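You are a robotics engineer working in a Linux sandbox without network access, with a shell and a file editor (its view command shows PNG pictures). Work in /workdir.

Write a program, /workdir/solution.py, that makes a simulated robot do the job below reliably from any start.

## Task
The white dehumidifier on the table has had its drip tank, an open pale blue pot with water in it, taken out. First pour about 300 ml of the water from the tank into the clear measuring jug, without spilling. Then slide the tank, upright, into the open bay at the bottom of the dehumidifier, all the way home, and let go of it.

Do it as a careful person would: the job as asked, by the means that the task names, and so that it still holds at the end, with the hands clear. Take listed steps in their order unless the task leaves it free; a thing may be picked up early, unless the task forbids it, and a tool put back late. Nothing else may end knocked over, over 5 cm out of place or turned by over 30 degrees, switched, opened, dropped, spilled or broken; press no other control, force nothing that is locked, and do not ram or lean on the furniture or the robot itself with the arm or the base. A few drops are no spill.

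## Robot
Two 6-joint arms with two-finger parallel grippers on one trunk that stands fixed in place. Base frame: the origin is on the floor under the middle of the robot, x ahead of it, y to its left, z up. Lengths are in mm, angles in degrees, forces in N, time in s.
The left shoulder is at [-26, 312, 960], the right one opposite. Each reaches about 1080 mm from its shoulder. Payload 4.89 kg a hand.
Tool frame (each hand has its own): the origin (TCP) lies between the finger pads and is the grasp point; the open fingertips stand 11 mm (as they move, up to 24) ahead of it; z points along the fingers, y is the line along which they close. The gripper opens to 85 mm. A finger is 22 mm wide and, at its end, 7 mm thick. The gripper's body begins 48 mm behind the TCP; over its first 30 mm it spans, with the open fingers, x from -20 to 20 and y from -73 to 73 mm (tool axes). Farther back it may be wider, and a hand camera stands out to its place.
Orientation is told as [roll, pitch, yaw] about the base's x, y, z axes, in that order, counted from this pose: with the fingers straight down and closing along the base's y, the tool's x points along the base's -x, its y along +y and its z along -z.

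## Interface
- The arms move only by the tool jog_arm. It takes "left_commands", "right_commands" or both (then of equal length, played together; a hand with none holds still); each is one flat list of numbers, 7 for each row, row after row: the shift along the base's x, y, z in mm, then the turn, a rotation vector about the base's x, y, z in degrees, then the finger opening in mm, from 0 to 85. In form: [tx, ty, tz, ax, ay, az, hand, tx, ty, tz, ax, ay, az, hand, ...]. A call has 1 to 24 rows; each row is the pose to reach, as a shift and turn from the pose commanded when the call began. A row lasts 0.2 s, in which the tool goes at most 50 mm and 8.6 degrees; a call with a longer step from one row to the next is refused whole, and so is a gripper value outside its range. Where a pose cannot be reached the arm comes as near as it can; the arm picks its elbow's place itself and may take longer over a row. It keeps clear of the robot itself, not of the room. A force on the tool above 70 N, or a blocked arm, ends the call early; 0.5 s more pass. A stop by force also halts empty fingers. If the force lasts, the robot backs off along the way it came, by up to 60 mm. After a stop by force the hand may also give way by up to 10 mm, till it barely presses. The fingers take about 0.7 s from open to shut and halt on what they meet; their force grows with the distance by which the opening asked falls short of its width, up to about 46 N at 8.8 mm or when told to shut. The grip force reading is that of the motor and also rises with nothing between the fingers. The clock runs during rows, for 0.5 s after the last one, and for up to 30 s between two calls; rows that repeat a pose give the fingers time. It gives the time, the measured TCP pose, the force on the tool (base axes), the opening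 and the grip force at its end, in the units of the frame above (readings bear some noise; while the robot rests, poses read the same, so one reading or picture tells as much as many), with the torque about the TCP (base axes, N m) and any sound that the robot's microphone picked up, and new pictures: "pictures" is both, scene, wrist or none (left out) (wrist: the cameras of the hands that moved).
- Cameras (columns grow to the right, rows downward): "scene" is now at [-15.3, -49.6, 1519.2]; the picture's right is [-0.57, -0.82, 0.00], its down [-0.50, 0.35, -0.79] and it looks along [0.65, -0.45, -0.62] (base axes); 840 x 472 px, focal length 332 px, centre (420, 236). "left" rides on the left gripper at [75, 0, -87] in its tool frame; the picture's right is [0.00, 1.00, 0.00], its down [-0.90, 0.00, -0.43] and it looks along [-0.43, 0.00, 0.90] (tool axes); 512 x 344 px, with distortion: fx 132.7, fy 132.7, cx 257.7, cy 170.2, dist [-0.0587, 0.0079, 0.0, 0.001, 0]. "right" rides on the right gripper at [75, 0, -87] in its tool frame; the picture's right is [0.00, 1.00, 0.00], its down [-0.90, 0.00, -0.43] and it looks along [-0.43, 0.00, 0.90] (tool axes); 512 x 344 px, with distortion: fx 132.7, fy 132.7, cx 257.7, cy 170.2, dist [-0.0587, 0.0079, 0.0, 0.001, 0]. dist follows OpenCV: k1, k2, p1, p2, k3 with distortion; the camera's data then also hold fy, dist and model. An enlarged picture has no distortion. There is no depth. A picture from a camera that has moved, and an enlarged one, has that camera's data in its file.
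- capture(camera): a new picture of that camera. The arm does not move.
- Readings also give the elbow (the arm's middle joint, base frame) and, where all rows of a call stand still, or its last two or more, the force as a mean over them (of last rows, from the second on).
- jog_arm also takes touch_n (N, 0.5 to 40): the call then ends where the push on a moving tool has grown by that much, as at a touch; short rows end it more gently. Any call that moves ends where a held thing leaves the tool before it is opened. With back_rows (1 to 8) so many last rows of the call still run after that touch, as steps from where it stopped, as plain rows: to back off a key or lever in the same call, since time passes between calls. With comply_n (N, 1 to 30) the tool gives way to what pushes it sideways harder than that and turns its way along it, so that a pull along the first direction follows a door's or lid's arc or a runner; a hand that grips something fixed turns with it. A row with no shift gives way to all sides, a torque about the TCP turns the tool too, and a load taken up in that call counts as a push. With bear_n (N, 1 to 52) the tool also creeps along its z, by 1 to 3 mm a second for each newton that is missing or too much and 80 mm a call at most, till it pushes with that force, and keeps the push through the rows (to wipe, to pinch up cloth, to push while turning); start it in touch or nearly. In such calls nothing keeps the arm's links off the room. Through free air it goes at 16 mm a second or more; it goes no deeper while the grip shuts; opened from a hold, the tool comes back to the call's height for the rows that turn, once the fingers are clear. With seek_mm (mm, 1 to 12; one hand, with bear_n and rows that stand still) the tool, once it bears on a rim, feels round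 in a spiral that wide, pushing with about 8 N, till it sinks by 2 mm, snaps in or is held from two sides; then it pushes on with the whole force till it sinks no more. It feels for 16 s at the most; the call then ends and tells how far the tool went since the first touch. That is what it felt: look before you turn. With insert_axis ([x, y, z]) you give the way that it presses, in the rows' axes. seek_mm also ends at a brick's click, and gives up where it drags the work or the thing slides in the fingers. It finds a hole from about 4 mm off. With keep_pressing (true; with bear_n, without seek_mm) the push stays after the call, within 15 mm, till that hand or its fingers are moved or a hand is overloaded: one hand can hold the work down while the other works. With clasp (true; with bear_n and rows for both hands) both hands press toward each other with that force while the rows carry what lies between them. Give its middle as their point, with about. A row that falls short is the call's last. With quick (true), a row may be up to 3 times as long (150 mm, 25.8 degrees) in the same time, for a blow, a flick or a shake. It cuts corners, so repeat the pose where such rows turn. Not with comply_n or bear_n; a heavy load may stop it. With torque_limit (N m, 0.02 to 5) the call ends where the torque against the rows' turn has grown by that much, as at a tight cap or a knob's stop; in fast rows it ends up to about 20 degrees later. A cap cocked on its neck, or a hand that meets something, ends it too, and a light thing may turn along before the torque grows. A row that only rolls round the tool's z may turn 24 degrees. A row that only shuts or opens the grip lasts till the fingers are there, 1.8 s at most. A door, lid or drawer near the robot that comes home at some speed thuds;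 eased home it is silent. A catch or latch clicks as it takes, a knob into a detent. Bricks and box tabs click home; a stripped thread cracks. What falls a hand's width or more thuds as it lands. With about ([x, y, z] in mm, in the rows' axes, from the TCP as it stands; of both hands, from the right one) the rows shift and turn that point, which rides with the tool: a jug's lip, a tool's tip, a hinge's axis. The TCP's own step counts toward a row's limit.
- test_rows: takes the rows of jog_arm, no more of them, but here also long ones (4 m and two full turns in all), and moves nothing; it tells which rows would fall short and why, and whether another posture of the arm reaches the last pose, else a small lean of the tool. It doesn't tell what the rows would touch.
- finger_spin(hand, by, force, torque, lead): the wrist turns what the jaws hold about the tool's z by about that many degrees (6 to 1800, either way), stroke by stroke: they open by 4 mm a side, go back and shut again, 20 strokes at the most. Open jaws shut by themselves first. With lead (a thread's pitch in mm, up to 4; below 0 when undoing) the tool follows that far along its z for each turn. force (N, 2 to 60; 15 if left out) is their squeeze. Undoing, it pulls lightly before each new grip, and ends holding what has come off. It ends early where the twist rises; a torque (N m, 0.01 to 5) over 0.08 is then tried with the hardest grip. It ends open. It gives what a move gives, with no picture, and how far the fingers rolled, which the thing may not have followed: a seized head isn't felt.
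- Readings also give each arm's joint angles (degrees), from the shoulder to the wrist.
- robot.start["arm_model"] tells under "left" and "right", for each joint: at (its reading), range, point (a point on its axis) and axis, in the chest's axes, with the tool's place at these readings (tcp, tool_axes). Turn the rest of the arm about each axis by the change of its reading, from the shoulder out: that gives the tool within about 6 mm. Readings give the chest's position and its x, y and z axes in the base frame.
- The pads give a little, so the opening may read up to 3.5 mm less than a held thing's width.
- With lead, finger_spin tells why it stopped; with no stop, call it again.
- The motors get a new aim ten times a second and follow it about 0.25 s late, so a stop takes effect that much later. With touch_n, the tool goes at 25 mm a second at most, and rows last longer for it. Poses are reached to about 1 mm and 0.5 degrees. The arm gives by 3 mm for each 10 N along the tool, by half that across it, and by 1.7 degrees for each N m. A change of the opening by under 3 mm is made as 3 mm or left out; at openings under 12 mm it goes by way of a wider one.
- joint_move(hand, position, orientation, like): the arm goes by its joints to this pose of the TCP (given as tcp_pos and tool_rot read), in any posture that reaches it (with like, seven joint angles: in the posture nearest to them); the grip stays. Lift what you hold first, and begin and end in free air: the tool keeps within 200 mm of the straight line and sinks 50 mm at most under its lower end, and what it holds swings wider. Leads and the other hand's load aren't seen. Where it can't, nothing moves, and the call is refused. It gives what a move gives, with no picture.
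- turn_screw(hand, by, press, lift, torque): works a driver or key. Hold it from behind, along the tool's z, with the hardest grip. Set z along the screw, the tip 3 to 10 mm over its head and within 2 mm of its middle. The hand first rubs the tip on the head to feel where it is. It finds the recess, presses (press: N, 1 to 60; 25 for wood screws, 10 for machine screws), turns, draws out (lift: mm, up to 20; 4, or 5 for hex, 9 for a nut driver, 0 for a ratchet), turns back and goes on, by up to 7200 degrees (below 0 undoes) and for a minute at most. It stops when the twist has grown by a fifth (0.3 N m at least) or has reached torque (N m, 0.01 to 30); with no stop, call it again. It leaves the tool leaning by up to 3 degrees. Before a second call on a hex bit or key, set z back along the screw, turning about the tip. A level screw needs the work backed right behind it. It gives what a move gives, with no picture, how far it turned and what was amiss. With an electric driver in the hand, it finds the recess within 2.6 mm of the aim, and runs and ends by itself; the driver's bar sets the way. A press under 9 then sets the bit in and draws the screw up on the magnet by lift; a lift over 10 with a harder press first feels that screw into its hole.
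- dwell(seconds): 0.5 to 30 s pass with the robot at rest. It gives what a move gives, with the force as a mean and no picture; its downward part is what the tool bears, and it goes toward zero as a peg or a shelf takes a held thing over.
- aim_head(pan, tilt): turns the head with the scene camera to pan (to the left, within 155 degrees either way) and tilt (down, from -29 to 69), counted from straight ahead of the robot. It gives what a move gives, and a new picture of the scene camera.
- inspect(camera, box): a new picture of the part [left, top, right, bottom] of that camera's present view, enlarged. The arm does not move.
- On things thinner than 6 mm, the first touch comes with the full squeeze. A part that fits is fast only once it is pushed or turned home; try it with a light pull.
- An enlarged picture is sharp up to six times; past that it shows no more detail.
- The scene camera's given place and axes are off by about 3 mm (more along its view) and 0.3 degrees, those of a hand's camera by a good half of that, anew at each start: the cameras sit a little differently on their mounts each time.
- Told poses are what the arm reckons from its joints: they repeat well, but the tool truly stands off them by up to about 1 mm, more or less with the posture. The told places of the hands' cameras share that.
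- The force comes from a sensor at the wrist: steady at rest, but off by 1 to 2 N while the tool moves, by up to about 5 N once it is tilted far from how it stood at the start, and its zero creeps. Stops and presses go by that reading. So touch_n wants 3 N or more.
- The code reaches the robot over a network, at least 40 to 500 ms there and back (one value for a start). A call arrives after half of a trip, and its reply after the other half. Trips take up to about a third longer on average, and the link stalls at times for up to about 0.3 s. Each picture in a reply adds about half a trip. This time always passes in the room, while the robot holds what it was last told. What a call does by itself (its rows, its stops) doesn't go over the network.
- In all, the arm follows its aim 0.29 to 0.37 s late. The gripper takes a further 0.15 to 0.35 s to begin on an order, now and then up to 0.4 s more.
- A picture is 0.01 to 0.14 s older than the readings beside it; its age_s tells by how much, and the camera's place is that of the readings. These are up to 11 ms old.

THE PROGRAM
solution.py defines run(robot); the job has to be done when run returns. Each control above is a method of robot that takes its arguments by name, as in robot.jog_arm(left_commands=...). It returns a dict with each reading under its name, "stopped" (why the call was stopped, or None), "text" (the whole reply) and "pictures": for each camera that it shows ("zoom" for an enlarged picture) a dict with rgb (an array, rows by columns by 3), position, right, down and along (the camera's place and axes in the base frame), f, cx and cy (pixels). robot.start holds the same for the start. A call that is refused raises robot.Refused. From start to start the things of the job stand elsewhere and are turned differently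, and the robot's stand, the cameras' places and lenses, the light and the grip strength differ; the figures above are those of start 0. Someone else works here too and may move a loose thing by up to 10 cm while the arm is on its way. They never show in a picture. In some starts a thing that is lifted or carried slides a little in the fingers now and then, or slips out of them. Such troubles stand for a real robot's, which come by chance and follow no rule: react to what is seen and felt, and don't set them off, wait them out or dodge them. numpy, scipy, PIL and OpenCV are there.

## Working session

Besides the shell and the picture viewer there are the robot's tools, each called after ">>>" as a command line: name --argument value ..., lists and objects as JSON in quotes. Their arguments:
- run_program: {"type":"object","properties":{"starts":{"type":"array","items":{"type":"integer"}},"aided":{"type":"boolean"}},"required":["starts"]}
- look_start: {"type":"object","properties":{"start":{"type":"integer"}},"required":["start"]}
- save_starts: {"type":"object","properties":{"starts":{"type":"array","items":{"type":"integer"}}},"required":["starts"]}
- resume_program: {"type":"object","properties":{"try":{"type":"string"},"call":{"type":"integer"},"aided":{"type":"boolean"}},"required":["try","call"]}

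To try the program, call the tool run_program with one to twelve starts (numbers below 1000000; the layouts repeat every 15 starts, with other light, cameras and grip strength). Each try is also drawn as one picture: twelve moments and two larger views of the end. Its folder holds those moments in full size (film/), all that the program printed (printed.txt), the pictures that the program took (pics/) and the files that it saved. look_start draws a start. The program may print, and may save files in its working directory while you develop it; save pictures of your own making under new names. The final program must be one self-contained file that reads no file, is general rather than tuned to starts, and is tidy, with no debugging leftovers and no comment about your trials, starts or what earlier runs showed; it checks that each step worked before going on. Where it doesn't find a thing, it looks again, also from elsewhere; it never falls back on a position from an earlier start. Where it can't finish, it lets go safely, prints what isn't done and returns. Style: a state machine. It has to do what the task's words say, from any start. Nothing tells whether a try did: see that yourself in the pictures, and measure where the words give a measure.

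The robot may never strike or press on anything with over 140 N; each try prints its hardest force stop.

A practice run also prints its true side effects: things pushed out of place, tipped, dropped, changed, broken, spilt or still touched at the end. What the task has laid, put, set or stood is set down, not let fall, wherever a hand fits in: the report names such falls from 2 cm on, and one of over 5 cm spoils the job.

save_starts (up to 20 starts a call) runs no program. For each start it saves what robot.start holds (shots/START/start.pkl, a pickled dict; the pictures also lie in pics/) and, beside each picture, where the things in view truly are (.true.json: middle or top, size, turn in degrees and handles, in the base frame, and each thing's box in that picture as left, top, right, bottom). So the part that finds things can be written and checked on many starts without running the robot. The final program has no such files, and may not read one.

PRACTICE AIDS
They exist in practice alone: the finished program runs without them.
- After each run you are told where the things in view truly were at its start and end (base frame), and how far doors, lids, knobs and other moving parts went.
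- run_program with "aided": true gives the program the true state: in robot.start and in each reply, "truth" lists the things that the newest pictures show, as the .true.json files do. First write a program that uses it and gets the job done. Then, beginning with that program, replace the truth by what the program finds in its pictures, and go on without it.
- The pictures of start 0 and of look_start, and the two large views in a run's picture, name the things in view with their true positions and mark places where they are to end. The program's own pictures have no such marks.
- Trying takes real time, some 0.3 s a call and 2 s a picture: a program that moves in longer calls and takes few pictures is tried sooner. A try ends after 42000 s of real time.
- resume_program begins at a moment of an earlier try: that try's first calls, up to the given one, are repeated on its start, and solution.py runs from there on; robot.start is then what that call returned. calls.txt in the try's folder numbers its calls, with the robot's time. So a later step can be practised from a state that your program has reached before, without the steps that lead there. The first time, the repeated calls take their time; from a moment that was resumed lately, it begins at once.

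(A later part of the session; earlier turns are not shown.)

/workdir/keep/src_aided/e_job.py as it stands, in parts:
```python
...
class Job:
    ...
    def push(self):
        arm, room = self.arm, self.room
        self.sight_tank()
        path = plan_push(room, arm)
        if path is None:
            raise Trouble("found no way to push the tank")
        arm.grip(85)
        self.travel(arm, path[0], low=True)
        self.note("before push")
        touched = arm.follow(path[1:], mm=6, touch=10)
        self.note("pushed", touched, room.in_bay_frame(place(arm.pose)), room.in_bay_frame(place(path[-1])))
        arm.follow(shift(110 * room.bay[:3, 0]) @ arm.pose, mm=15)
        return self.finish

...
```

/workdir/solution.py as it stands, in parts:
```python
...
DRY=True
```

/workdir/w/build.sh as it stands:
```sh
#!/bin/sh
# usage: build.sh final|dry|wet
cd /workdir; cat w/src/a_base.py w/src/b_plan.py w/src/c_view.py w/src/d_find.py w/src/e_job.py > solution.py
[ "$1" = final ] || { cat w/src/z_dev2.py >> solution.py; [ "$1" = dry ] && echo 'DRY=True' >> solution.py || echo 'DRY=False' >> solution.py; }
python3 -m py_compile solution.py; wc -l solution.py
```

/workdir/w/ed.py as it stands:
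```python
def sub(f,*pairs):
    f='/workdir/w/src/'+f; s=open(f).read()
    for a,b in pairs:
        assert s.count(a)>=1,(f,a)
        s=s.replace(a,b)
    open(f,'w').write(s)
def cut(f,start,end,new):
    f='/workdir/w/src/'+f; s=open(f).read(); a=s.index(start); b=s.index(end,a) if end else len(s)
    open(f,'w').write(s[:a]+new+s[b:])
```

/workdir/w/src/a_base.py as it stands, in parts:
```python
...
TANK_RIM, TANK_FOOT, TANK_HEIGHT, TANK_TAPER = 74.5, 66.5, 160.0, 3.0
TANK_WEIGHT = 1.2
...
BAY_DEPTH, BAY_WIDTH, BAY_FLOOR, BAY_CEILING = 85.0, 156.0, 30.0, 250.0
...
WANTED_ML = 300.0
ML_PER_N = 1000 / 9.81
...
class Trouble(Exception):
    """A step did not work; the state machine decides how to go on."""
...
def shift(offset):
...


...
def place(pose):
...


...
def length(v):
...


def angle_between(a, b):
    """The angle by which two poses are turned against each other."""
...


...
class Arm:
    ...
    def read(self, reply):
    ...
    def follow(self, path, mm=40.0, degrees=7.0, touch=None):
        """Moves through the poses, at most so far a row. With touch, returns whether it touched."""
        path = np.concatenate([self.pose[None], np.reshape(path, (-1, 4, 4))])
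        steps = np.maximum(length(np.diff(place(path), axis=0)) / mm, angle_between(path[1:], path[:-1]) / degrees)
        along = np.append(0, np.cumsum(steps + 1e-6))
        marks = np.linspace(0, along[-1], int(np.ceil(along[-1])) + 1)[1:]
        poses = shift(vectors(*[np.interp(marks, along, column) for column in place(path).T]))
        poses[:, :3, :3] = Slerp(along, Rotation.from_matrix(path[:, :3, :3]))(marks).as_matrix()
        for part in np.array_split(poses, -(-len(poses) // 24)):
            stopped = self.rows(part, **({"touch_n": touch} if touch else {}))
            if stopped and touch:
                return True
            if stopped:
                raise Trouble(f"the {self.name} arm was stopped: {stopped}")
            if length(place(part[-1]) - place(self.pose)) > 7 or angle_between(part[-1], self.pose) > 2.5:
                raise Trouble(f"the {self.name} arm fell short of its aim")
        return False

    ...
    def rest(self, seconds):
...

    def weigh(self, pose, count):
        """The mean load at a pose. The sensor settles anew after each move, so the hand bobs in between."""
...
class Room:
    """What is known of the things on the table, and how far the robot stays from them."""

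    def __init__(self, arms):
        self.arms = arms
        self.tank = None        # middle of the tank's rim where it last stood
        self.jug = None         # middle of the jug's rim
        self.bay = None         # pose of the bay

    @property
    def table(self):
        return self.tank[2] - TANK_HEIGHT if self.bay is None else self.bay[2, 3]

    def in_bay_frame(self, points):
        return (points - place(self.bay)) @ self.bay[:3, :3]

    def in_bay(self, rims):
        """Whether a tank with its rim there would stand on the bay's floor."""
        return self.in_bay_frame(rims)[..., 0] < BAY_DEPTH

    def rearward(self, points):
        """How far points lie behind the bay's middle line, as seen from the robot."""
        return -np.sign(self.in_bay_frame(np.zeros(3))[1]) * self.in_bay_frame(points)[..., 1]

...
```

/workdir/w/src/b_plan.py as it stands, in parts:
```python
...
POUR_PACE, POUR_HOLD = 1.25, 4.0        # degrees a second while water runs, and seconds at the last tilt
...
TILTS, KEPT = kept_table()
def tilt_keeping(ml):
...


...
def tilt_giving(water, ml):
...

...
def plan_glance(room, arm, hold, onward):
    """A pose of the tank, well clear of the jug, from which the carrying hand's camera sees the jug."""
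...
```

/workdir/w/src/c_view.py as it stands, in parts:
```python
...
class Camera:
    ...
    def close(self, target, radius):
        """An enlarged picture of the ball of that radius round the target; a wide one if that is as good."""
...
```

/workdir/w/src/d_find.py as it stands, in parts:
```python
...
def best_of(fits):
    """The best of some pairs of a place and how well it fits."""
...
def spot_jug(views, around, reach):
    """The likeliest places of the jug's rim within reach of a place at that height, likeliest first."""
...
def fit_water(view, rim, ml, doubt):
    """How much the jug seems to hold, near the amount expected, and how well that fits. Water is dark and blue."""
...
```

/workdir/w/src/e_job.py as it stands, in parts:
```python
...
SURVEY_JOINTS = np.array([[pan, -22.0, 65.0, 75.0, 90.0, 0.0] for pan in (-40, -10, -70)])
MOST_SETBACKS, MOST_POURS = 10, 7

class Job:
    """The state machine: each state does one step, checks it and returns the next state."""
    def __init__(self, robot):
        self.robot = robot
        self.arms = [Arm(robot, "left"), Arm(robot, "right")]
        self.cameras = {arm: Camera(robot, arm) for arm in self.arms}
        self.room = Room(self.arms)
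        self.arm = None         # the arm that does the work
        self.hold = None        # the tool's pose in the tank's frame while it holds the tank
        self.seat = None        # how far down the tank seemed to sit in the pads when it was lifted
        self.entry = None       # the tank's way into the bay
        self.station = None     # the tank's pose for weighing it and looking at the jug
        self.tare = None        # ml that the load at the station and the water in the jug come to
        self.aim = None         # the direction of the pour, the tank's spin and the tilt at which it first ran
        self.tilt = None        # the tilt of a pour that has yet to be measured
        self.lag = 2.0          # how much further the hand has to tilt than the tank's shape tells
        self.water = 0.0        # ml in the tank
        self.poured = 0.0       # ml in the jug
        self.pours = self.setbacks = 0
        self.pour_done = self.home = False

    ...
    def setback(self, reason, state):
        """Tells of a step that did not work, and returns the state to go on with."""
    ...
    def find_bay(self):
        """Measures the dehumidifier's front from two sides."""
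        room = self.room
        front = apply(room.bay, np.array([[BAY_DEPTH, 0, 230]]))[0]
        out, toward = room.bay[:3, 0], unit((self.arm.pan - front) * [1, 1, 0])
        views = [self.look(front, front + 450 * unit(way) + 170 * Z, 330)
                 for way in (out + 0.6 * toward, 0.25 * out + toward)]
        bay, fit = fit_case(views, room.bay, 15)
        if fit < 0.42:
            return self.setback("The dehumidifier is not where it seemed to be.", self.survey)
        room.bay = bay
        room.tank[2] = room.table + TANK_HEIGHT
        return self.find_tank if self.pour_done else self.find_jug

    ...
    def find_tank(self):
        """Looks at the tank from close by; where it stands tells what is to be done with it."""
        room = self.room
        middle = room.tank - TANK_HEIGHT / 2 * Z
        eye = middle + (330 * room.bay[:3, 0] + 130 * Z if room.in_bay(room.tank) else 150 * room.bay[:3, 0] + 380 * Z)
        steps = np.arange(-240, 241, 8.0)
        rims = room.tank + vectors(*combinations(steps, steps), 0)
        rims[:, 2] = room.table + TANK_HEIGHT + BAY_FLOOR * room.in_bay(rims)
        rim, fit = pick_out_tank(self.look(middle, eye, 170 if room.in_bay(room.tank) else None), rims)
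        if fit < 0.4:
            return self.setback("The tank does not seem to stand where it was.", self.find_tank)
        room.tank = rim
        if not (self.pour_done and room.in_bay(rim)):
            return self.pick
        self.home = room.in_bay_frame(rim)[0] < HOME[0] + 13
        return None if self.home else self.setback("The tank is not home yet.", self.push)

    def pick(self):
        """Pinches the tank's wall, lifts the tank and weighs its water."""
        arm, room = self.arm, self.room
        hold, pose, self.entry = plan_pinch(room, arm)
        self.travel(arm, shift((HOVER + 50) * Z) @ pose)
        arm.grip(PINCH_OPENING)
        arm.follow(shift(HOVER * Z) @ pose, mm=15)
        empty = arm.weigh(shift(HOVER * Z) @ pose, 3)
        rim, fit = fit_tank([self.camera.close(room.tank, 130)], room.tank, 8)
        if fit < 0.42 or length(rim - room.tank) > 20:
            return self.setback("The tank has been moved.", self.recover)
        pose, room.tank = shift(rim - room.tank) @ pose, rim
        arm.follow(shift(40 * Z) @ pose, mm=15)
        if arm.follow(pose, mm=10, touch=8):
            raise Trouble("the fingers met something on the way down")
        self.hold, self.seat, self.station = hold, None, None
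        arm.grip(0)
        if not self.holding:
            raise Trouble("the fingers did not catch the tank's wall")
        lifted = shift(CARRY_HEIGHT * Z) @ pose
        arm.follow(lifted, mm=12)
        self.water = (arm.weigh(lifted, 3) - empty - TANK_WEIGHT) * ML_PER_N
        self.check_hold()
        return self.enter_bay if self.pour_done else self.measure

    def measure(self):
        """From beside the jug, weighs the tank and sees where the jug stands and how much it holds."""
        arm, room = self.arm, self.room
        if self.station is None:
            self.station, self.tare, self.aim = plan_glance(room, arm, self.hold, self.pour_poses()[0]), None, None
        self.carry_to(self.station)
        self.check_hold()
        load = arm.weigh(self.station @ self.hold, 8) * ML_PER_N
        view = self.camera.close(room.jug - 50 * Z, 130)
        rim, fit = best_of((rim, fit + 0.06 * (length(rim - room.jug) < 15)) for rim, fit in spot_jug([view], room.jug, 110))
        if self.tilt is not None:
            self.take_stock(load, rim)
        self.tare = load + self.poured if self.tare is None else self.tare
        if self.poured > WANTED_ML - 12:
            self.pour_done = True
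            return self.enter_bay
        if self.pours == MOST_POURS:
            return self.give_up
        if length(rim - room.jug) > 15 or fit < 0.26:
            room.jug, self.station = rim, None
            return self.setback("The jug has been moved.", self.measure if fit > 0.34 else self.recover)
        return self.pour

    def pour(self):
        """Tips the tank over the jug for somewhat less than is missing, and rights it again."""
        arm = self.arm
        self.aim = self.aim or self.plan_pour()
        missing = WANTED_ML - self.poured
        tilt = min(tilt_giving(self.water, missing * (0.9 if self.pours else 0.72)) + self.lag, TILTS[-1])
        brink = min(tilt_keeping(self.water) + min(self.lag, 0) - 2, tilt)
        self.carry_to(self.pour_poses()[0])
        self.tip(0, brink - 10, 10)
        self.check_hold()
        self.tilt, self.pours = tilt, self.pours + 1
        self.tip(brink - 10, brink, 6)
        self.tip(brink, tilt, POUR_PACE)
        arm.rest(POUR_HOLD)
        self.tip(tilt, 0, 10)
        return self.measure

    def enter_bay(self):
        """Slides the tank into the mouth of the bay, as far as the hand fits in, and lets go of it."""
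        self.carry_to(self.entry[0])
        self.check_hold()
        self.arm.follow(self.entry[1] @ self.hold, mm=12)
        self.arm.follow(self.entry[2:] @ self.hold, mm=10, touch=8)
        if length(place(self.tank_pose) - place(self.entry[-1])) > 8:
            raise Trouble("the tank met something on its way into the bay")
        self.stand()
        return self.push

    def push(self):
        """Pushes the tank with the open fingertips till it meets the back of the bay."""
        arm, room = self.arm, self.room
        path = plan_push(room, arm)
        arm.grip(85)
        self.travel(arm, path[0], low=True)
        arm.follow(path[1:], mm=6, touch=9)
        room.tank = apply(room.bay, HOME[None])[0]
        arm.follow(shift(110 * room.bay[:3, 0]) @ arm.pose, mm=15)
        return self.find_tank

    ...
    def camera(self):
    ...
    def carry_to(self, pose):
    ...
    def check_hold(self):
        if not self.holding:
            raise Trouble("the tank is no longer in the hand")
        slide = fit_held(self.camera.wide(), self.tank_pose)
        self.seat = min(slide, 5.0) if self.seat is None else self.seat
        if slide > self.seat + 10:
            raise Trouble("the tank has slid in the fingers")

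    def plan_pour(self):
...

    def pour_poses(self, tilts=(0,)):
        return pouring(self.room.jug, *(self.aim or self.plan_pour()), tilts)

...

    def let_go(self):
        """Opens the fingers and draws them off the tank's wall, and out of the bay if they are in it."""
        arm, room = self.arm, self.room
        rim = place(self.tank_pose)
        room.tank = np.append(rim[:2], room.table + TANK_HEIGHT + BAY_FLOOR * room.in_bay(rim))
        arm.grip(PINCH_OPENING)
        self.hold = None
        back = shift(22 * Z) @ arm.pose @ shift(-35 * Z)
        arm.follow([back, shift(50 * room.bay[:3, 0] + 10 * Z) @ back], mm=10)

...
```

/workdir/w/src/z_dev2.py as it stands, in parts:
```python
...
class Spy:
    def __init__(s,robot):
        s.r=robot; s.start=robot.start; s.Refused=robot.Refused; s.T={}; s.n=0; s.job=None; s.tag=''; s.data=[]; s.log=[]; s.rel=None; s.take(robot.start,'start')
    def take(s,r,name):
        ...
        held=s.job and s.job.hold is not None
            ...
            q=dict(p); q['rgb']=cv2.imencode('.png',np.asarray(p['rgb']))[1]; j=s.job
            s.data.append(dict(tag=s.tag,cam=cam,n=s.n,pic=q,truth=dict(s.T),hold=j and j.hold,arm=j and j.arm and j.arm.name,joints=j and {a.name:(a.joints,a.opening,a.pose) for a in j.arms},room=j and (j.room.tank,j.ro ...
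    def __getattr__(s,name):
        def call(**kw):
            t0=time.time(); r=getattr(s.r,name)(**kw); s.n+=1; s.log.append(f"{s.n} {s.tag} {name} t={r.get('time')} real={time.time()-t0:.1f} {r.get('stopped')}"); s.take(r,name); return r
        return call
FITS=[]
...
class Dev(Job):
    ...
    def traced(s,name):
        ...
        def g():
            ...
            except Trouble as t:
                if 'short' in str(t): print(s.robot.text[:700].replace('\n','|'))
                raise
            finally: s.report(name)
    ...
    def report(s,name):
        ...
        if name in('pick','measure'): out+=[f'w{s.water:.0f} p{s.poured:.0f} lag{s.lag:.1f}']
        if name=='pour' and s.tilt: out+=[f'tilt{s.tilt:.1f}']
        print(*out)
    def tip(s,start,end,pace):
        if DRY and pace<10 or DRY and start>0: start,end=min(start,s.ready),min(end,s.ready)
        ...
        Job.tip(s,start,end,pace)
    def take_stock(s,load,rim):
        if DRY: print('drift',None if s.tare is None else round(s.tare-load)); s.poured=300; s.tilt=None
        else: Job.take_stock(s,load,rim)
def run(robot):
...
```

View /workdir/w/a.png

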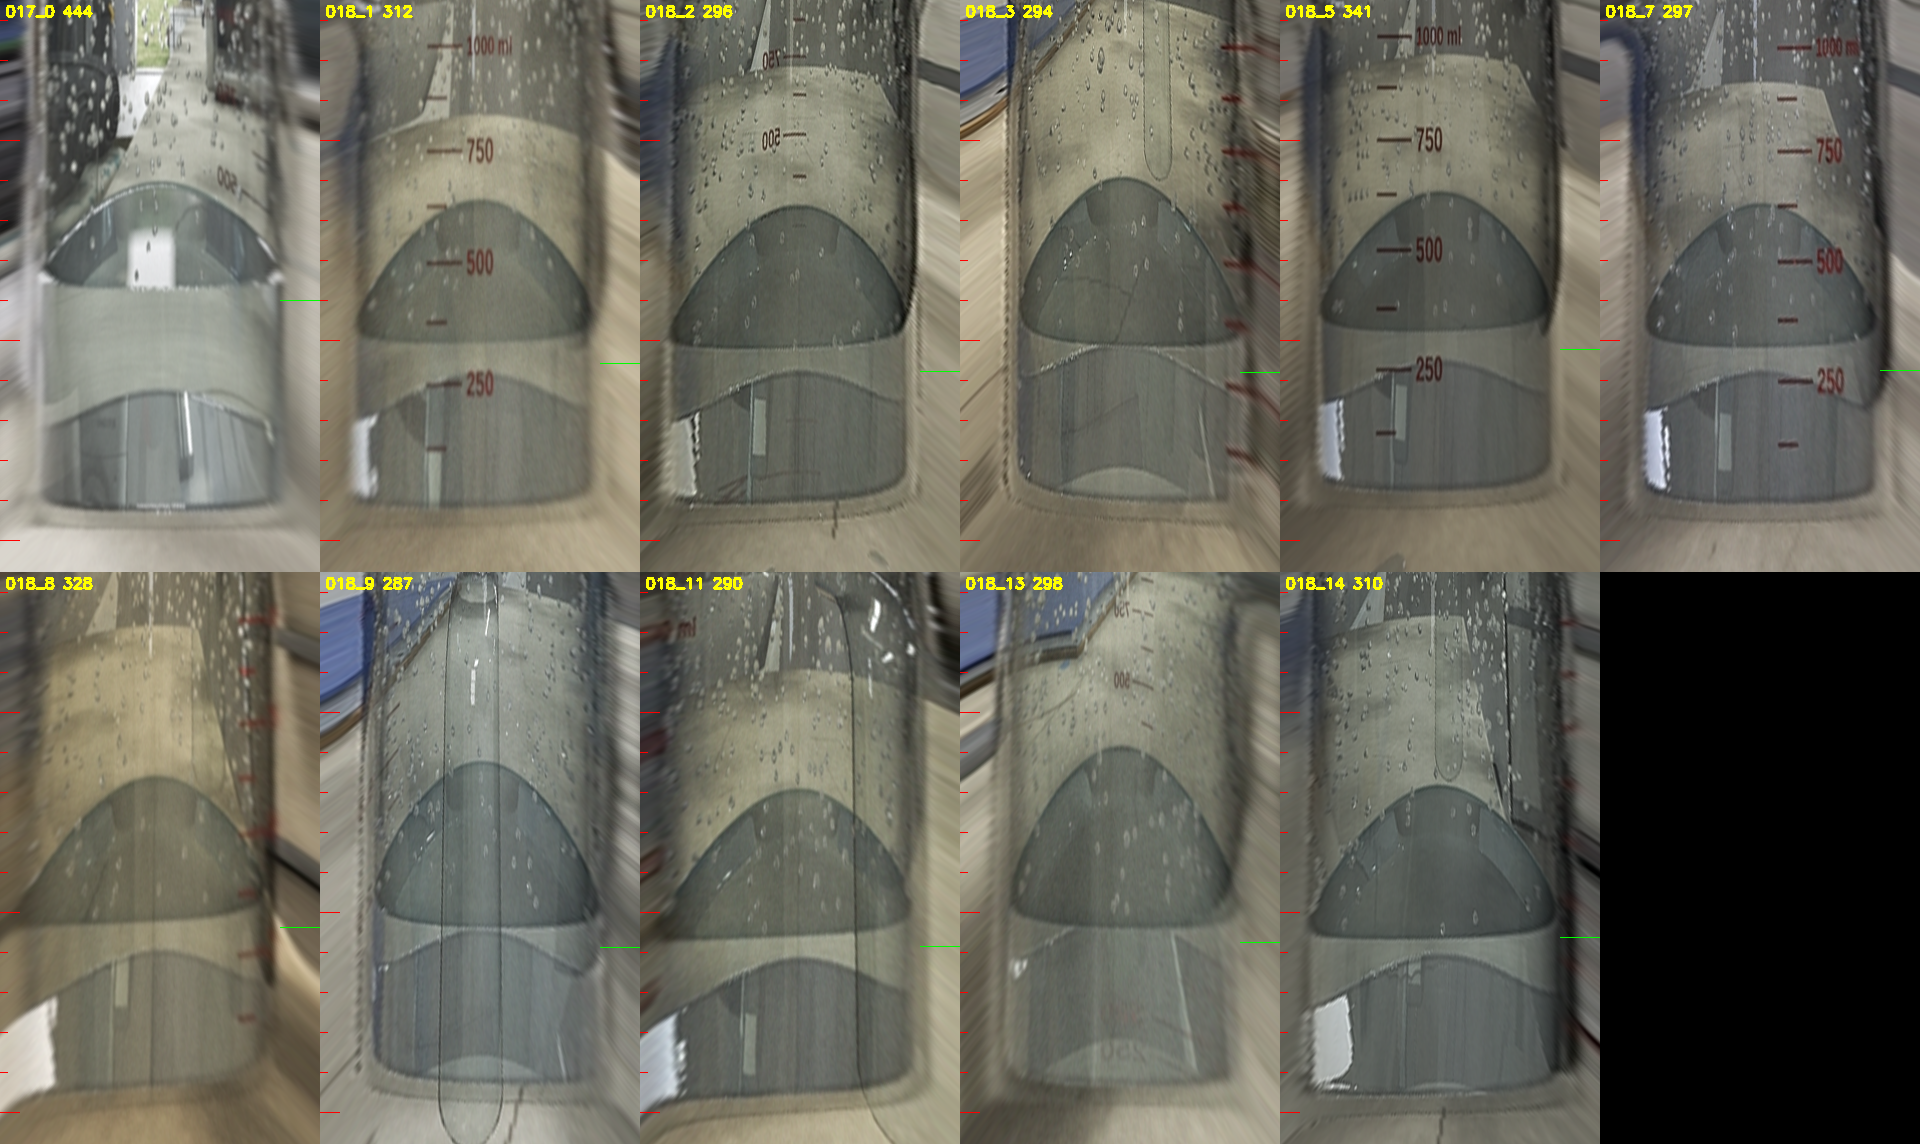

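```bash
cd /workdir && cat > w/t.py <<'EOF'
exec(open('w/ed.py').read())
sub('a_base.py',("> 7 or angle_between(part[-1], self.pose) > 2.5","> 12 or angle_between(part[-1], self.pose) > 4"))
sub('e_job.py',
("""        self.tilt = None        # the tilt of a pour that has yet to be measured
        self.lag = 2.0          # how much further the hand has to tilt than the tank's shape tells
        self.water = 0.0        # ml in the tank
        self.poured = 0.0       # ml in the jug
""","""        self.last_pour = None   # the tilt of a pour that has yet to be measured, and the ml in the tank before it
        self.lag = 0.0          # how much further the hand has to tilt than the tank's shape tells
        self.total = 0.0        # ml in the tank and the jug together
        self.poured = 0.0       # ml in the jug
"""),
("MOST_SETBACKS, MOST_POURS = 10, 7","MOST_SETBACKS, MOST_POURS = 12, 9"),
("""        self.water = (arm.weigh(lifted, 3) - empty - TANK_WEIGHT) * ML_PER_N
""","""        water = (arm.weigh(lifted, 3) - empty - TANK_WEIGHT) * ML_PER_N
        if self.last_pour:
            self.poured = self.total - water
        self.total, self.last_pour, self.lag = self.poured + water, None, 0.0 if self.pours else 1.5
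"""),
("""    @property
    def holding(self):""","""    @property
    def water(self):
        return self.total - self.poured

    @property
    def holding(self):"""),
("""        if slide > self.seat + 10:
""","""        if slide > self.seat + 10:
            self.hold = shift((slide - self.seat) * Z) @ self.hold
"""),
)
cut('e_job.py','    def measure(self)','    def enter_bay','''    def measure(self):
        """From beside the jug, weighs the tank and sees where the jug stands and how much it holds."""
        arm, room = self.arm, self.room
        if self.station is None:
            self.aim = self.tare = None
            self.station = plan_glance(room, arm, self.hold, self.pour_poses([0])[0])
        self.carry_to(self.station)
        load = arm.weigh(self.station @ self.hold, 8) * ML_PER_N
        self.tare = load + self.poured if self.tare is None else self.tare
        sightings = spot_jug([self.camera.close(room.jug - 50 * Z, 130)], room.jug, 110)
        rim, fit = best_of((rim, fit + 0.06 * (length(rim - room.jug) < 15)) for rim, fit in sightings)
        if self.pours and self.holding:
            self.take_stock(self.tare - load, rim)
        self.check_hold()
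        if self.poured > WANTED_ML - 12:
            self.pour_done = True
            return self.enter_bay
        if self.pours == MOST_POURS:
            return self.give_up
        if length(rim - room.jug) > 15:
            room.jug, self.station = rim, None
            return self.setback("The jug has been moved.", self.measure if fit > 0.3 else self.recover)
        return self.pour

    def pour(self):
        """Tips the tank over the jug for three quarters of what is missing, and rights it again."""
        self.aim = self.aim or self.plan_pour()
        tilt = min(tilt_giving(self.water, 0.75 * (WANTED_ML - self.poured)) + self.lag, TILTS[-1])
        brink = min(tilt_keeping(self.water) + min(self.lag, 0) - 2, tilt)
        self.carry_to(self.pour_poses([0])[0])
        self.tip(0, brink - 10, 10)
        self.check_hold()
        self.last_pour, self.pours = (tilt, self.water), self.pours + 1
        self.tip(brink - 10, brink, 6)
        self.tip(brink, tilt, POUR_PACE)
        self.arm.rest(POUR_HOLD)
        self.tip(tilt, 0, 10)
        return self.measure

''')
sub('e_job.py',("def pour_poses(self, tilts=(0,)):","def pour_poses(self, tilts):"))
cut('e_job.py','    def take_stock','    def let_go','''    def take_stock(self, weighed, rim):
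        """Works out what the jug holds from the tank's weight and the water's level, and learns from it."""
        seen, fit = fit_water(self.camera.close(rim - 120 * Z, 80), rim, max(weighed, 50), 20)
        self.poured = weighed
        if self.last_pour:
            tilt, before = self.last_pour
            self.lag, self.last_pour = tilt - tilt_giving(before, before - self.water), None

    def stand(self):
        """Lowers the tank till it is borne, and lets go of it."""
        arm, room = self.arm, self.room
        rim, hanging = place(self.tank_pose), arm.load
        lowest = shift((room.rim_height(rim) - 14 - rim[2]) * Z) @ arm.pose
        for _ in range(4):
            if not arm.follow(lowest, mm=2.5, touch=6):
                break
            if arm.load < hanging - 2 or place(arm.pose)[2] < place(lowest)[2] + 26:
                return self.let_go()
        raise Trouble("the tank found nothing to stand on")

''')
sub('e_job.py',("room.table + TANK_HEIGHT + BAY_FLOOR * room.in_bay(rims)","room.rim_height(rims)"),("room.table + TANK_HEIGHT + BAY_FLOOR * room.in_bay(rim))","room.rim_height(rim))"),
 ("room.tank[2] = room.table + TANK_HEIGHT","room.tank[2] = room.rim_height(room.tank)"),
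 ("mm=6, touch=9)","mm=6, touch=10)"))
sub('a_base.py',("""    def rearward(self, points):""",'''    def rim_height(self, rims):
        return self.table + TANK_HEIGHT + BAY_FLOOR * self.in_bay(rims)

    def rearward(self, points):'''))
sub('z_dev2.py',("if name=='pour' and s.tilt: out+=[f'tilt{s.tilt:.1f}']","if name=='pour' and s.last_pour: out+=[f'tilt{s.last_pour[0]:.1f}']"),
 ("""    def take_stock(s,load,rim):
        if DRY: print('drift',None if s.tare is None else round(s.tare-load)); s.poured=300; s.tilt=None
        else: Job.take_stock(s,load,rim)""","""    def take_stock(s,weighed,rim):
        if DRY: s.poured=300; s.last_pour=None
        else: s.robot.tag='level'; s.robot.weighed=weighed; Job.take_stock(s,weighed,rim); s.robot.tag='measure'; FITS.append(('w_d',round(weighed)))"""),
 ("poured=j and j.poured)","poured=j and j.poured,weighed=s.weighed)"),("s.rel=None; s.take(robot.start","s.rel=None; s.weighed=None; s.take(robot.start"),
 ("{r.get('stopped')}\")","{r.get('stopped') and r['stopped'][:50]} {s.job.arm and r.get(s.job.arm.name+'_force')}\")"),
 ("if 'short' in str(t): print(s.robot.text[:700].replace('\\n','|'))","if 'fell short' in str(t): print(s.arm.joints,s.arm.load)"),
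 ("        print(*out)\n","        line=' '.join(map(str,out)); s.robot.log.append(line)\n        if name not in QUIET: print(line)\n"),
 ("FITS=[]\n","FITS=[]; QUIET=('survey','find_bay','find_jug','push')\n"))
EOF
python3 w/t.py && w/build.sh wet
```

```text
1249 solution.py
```

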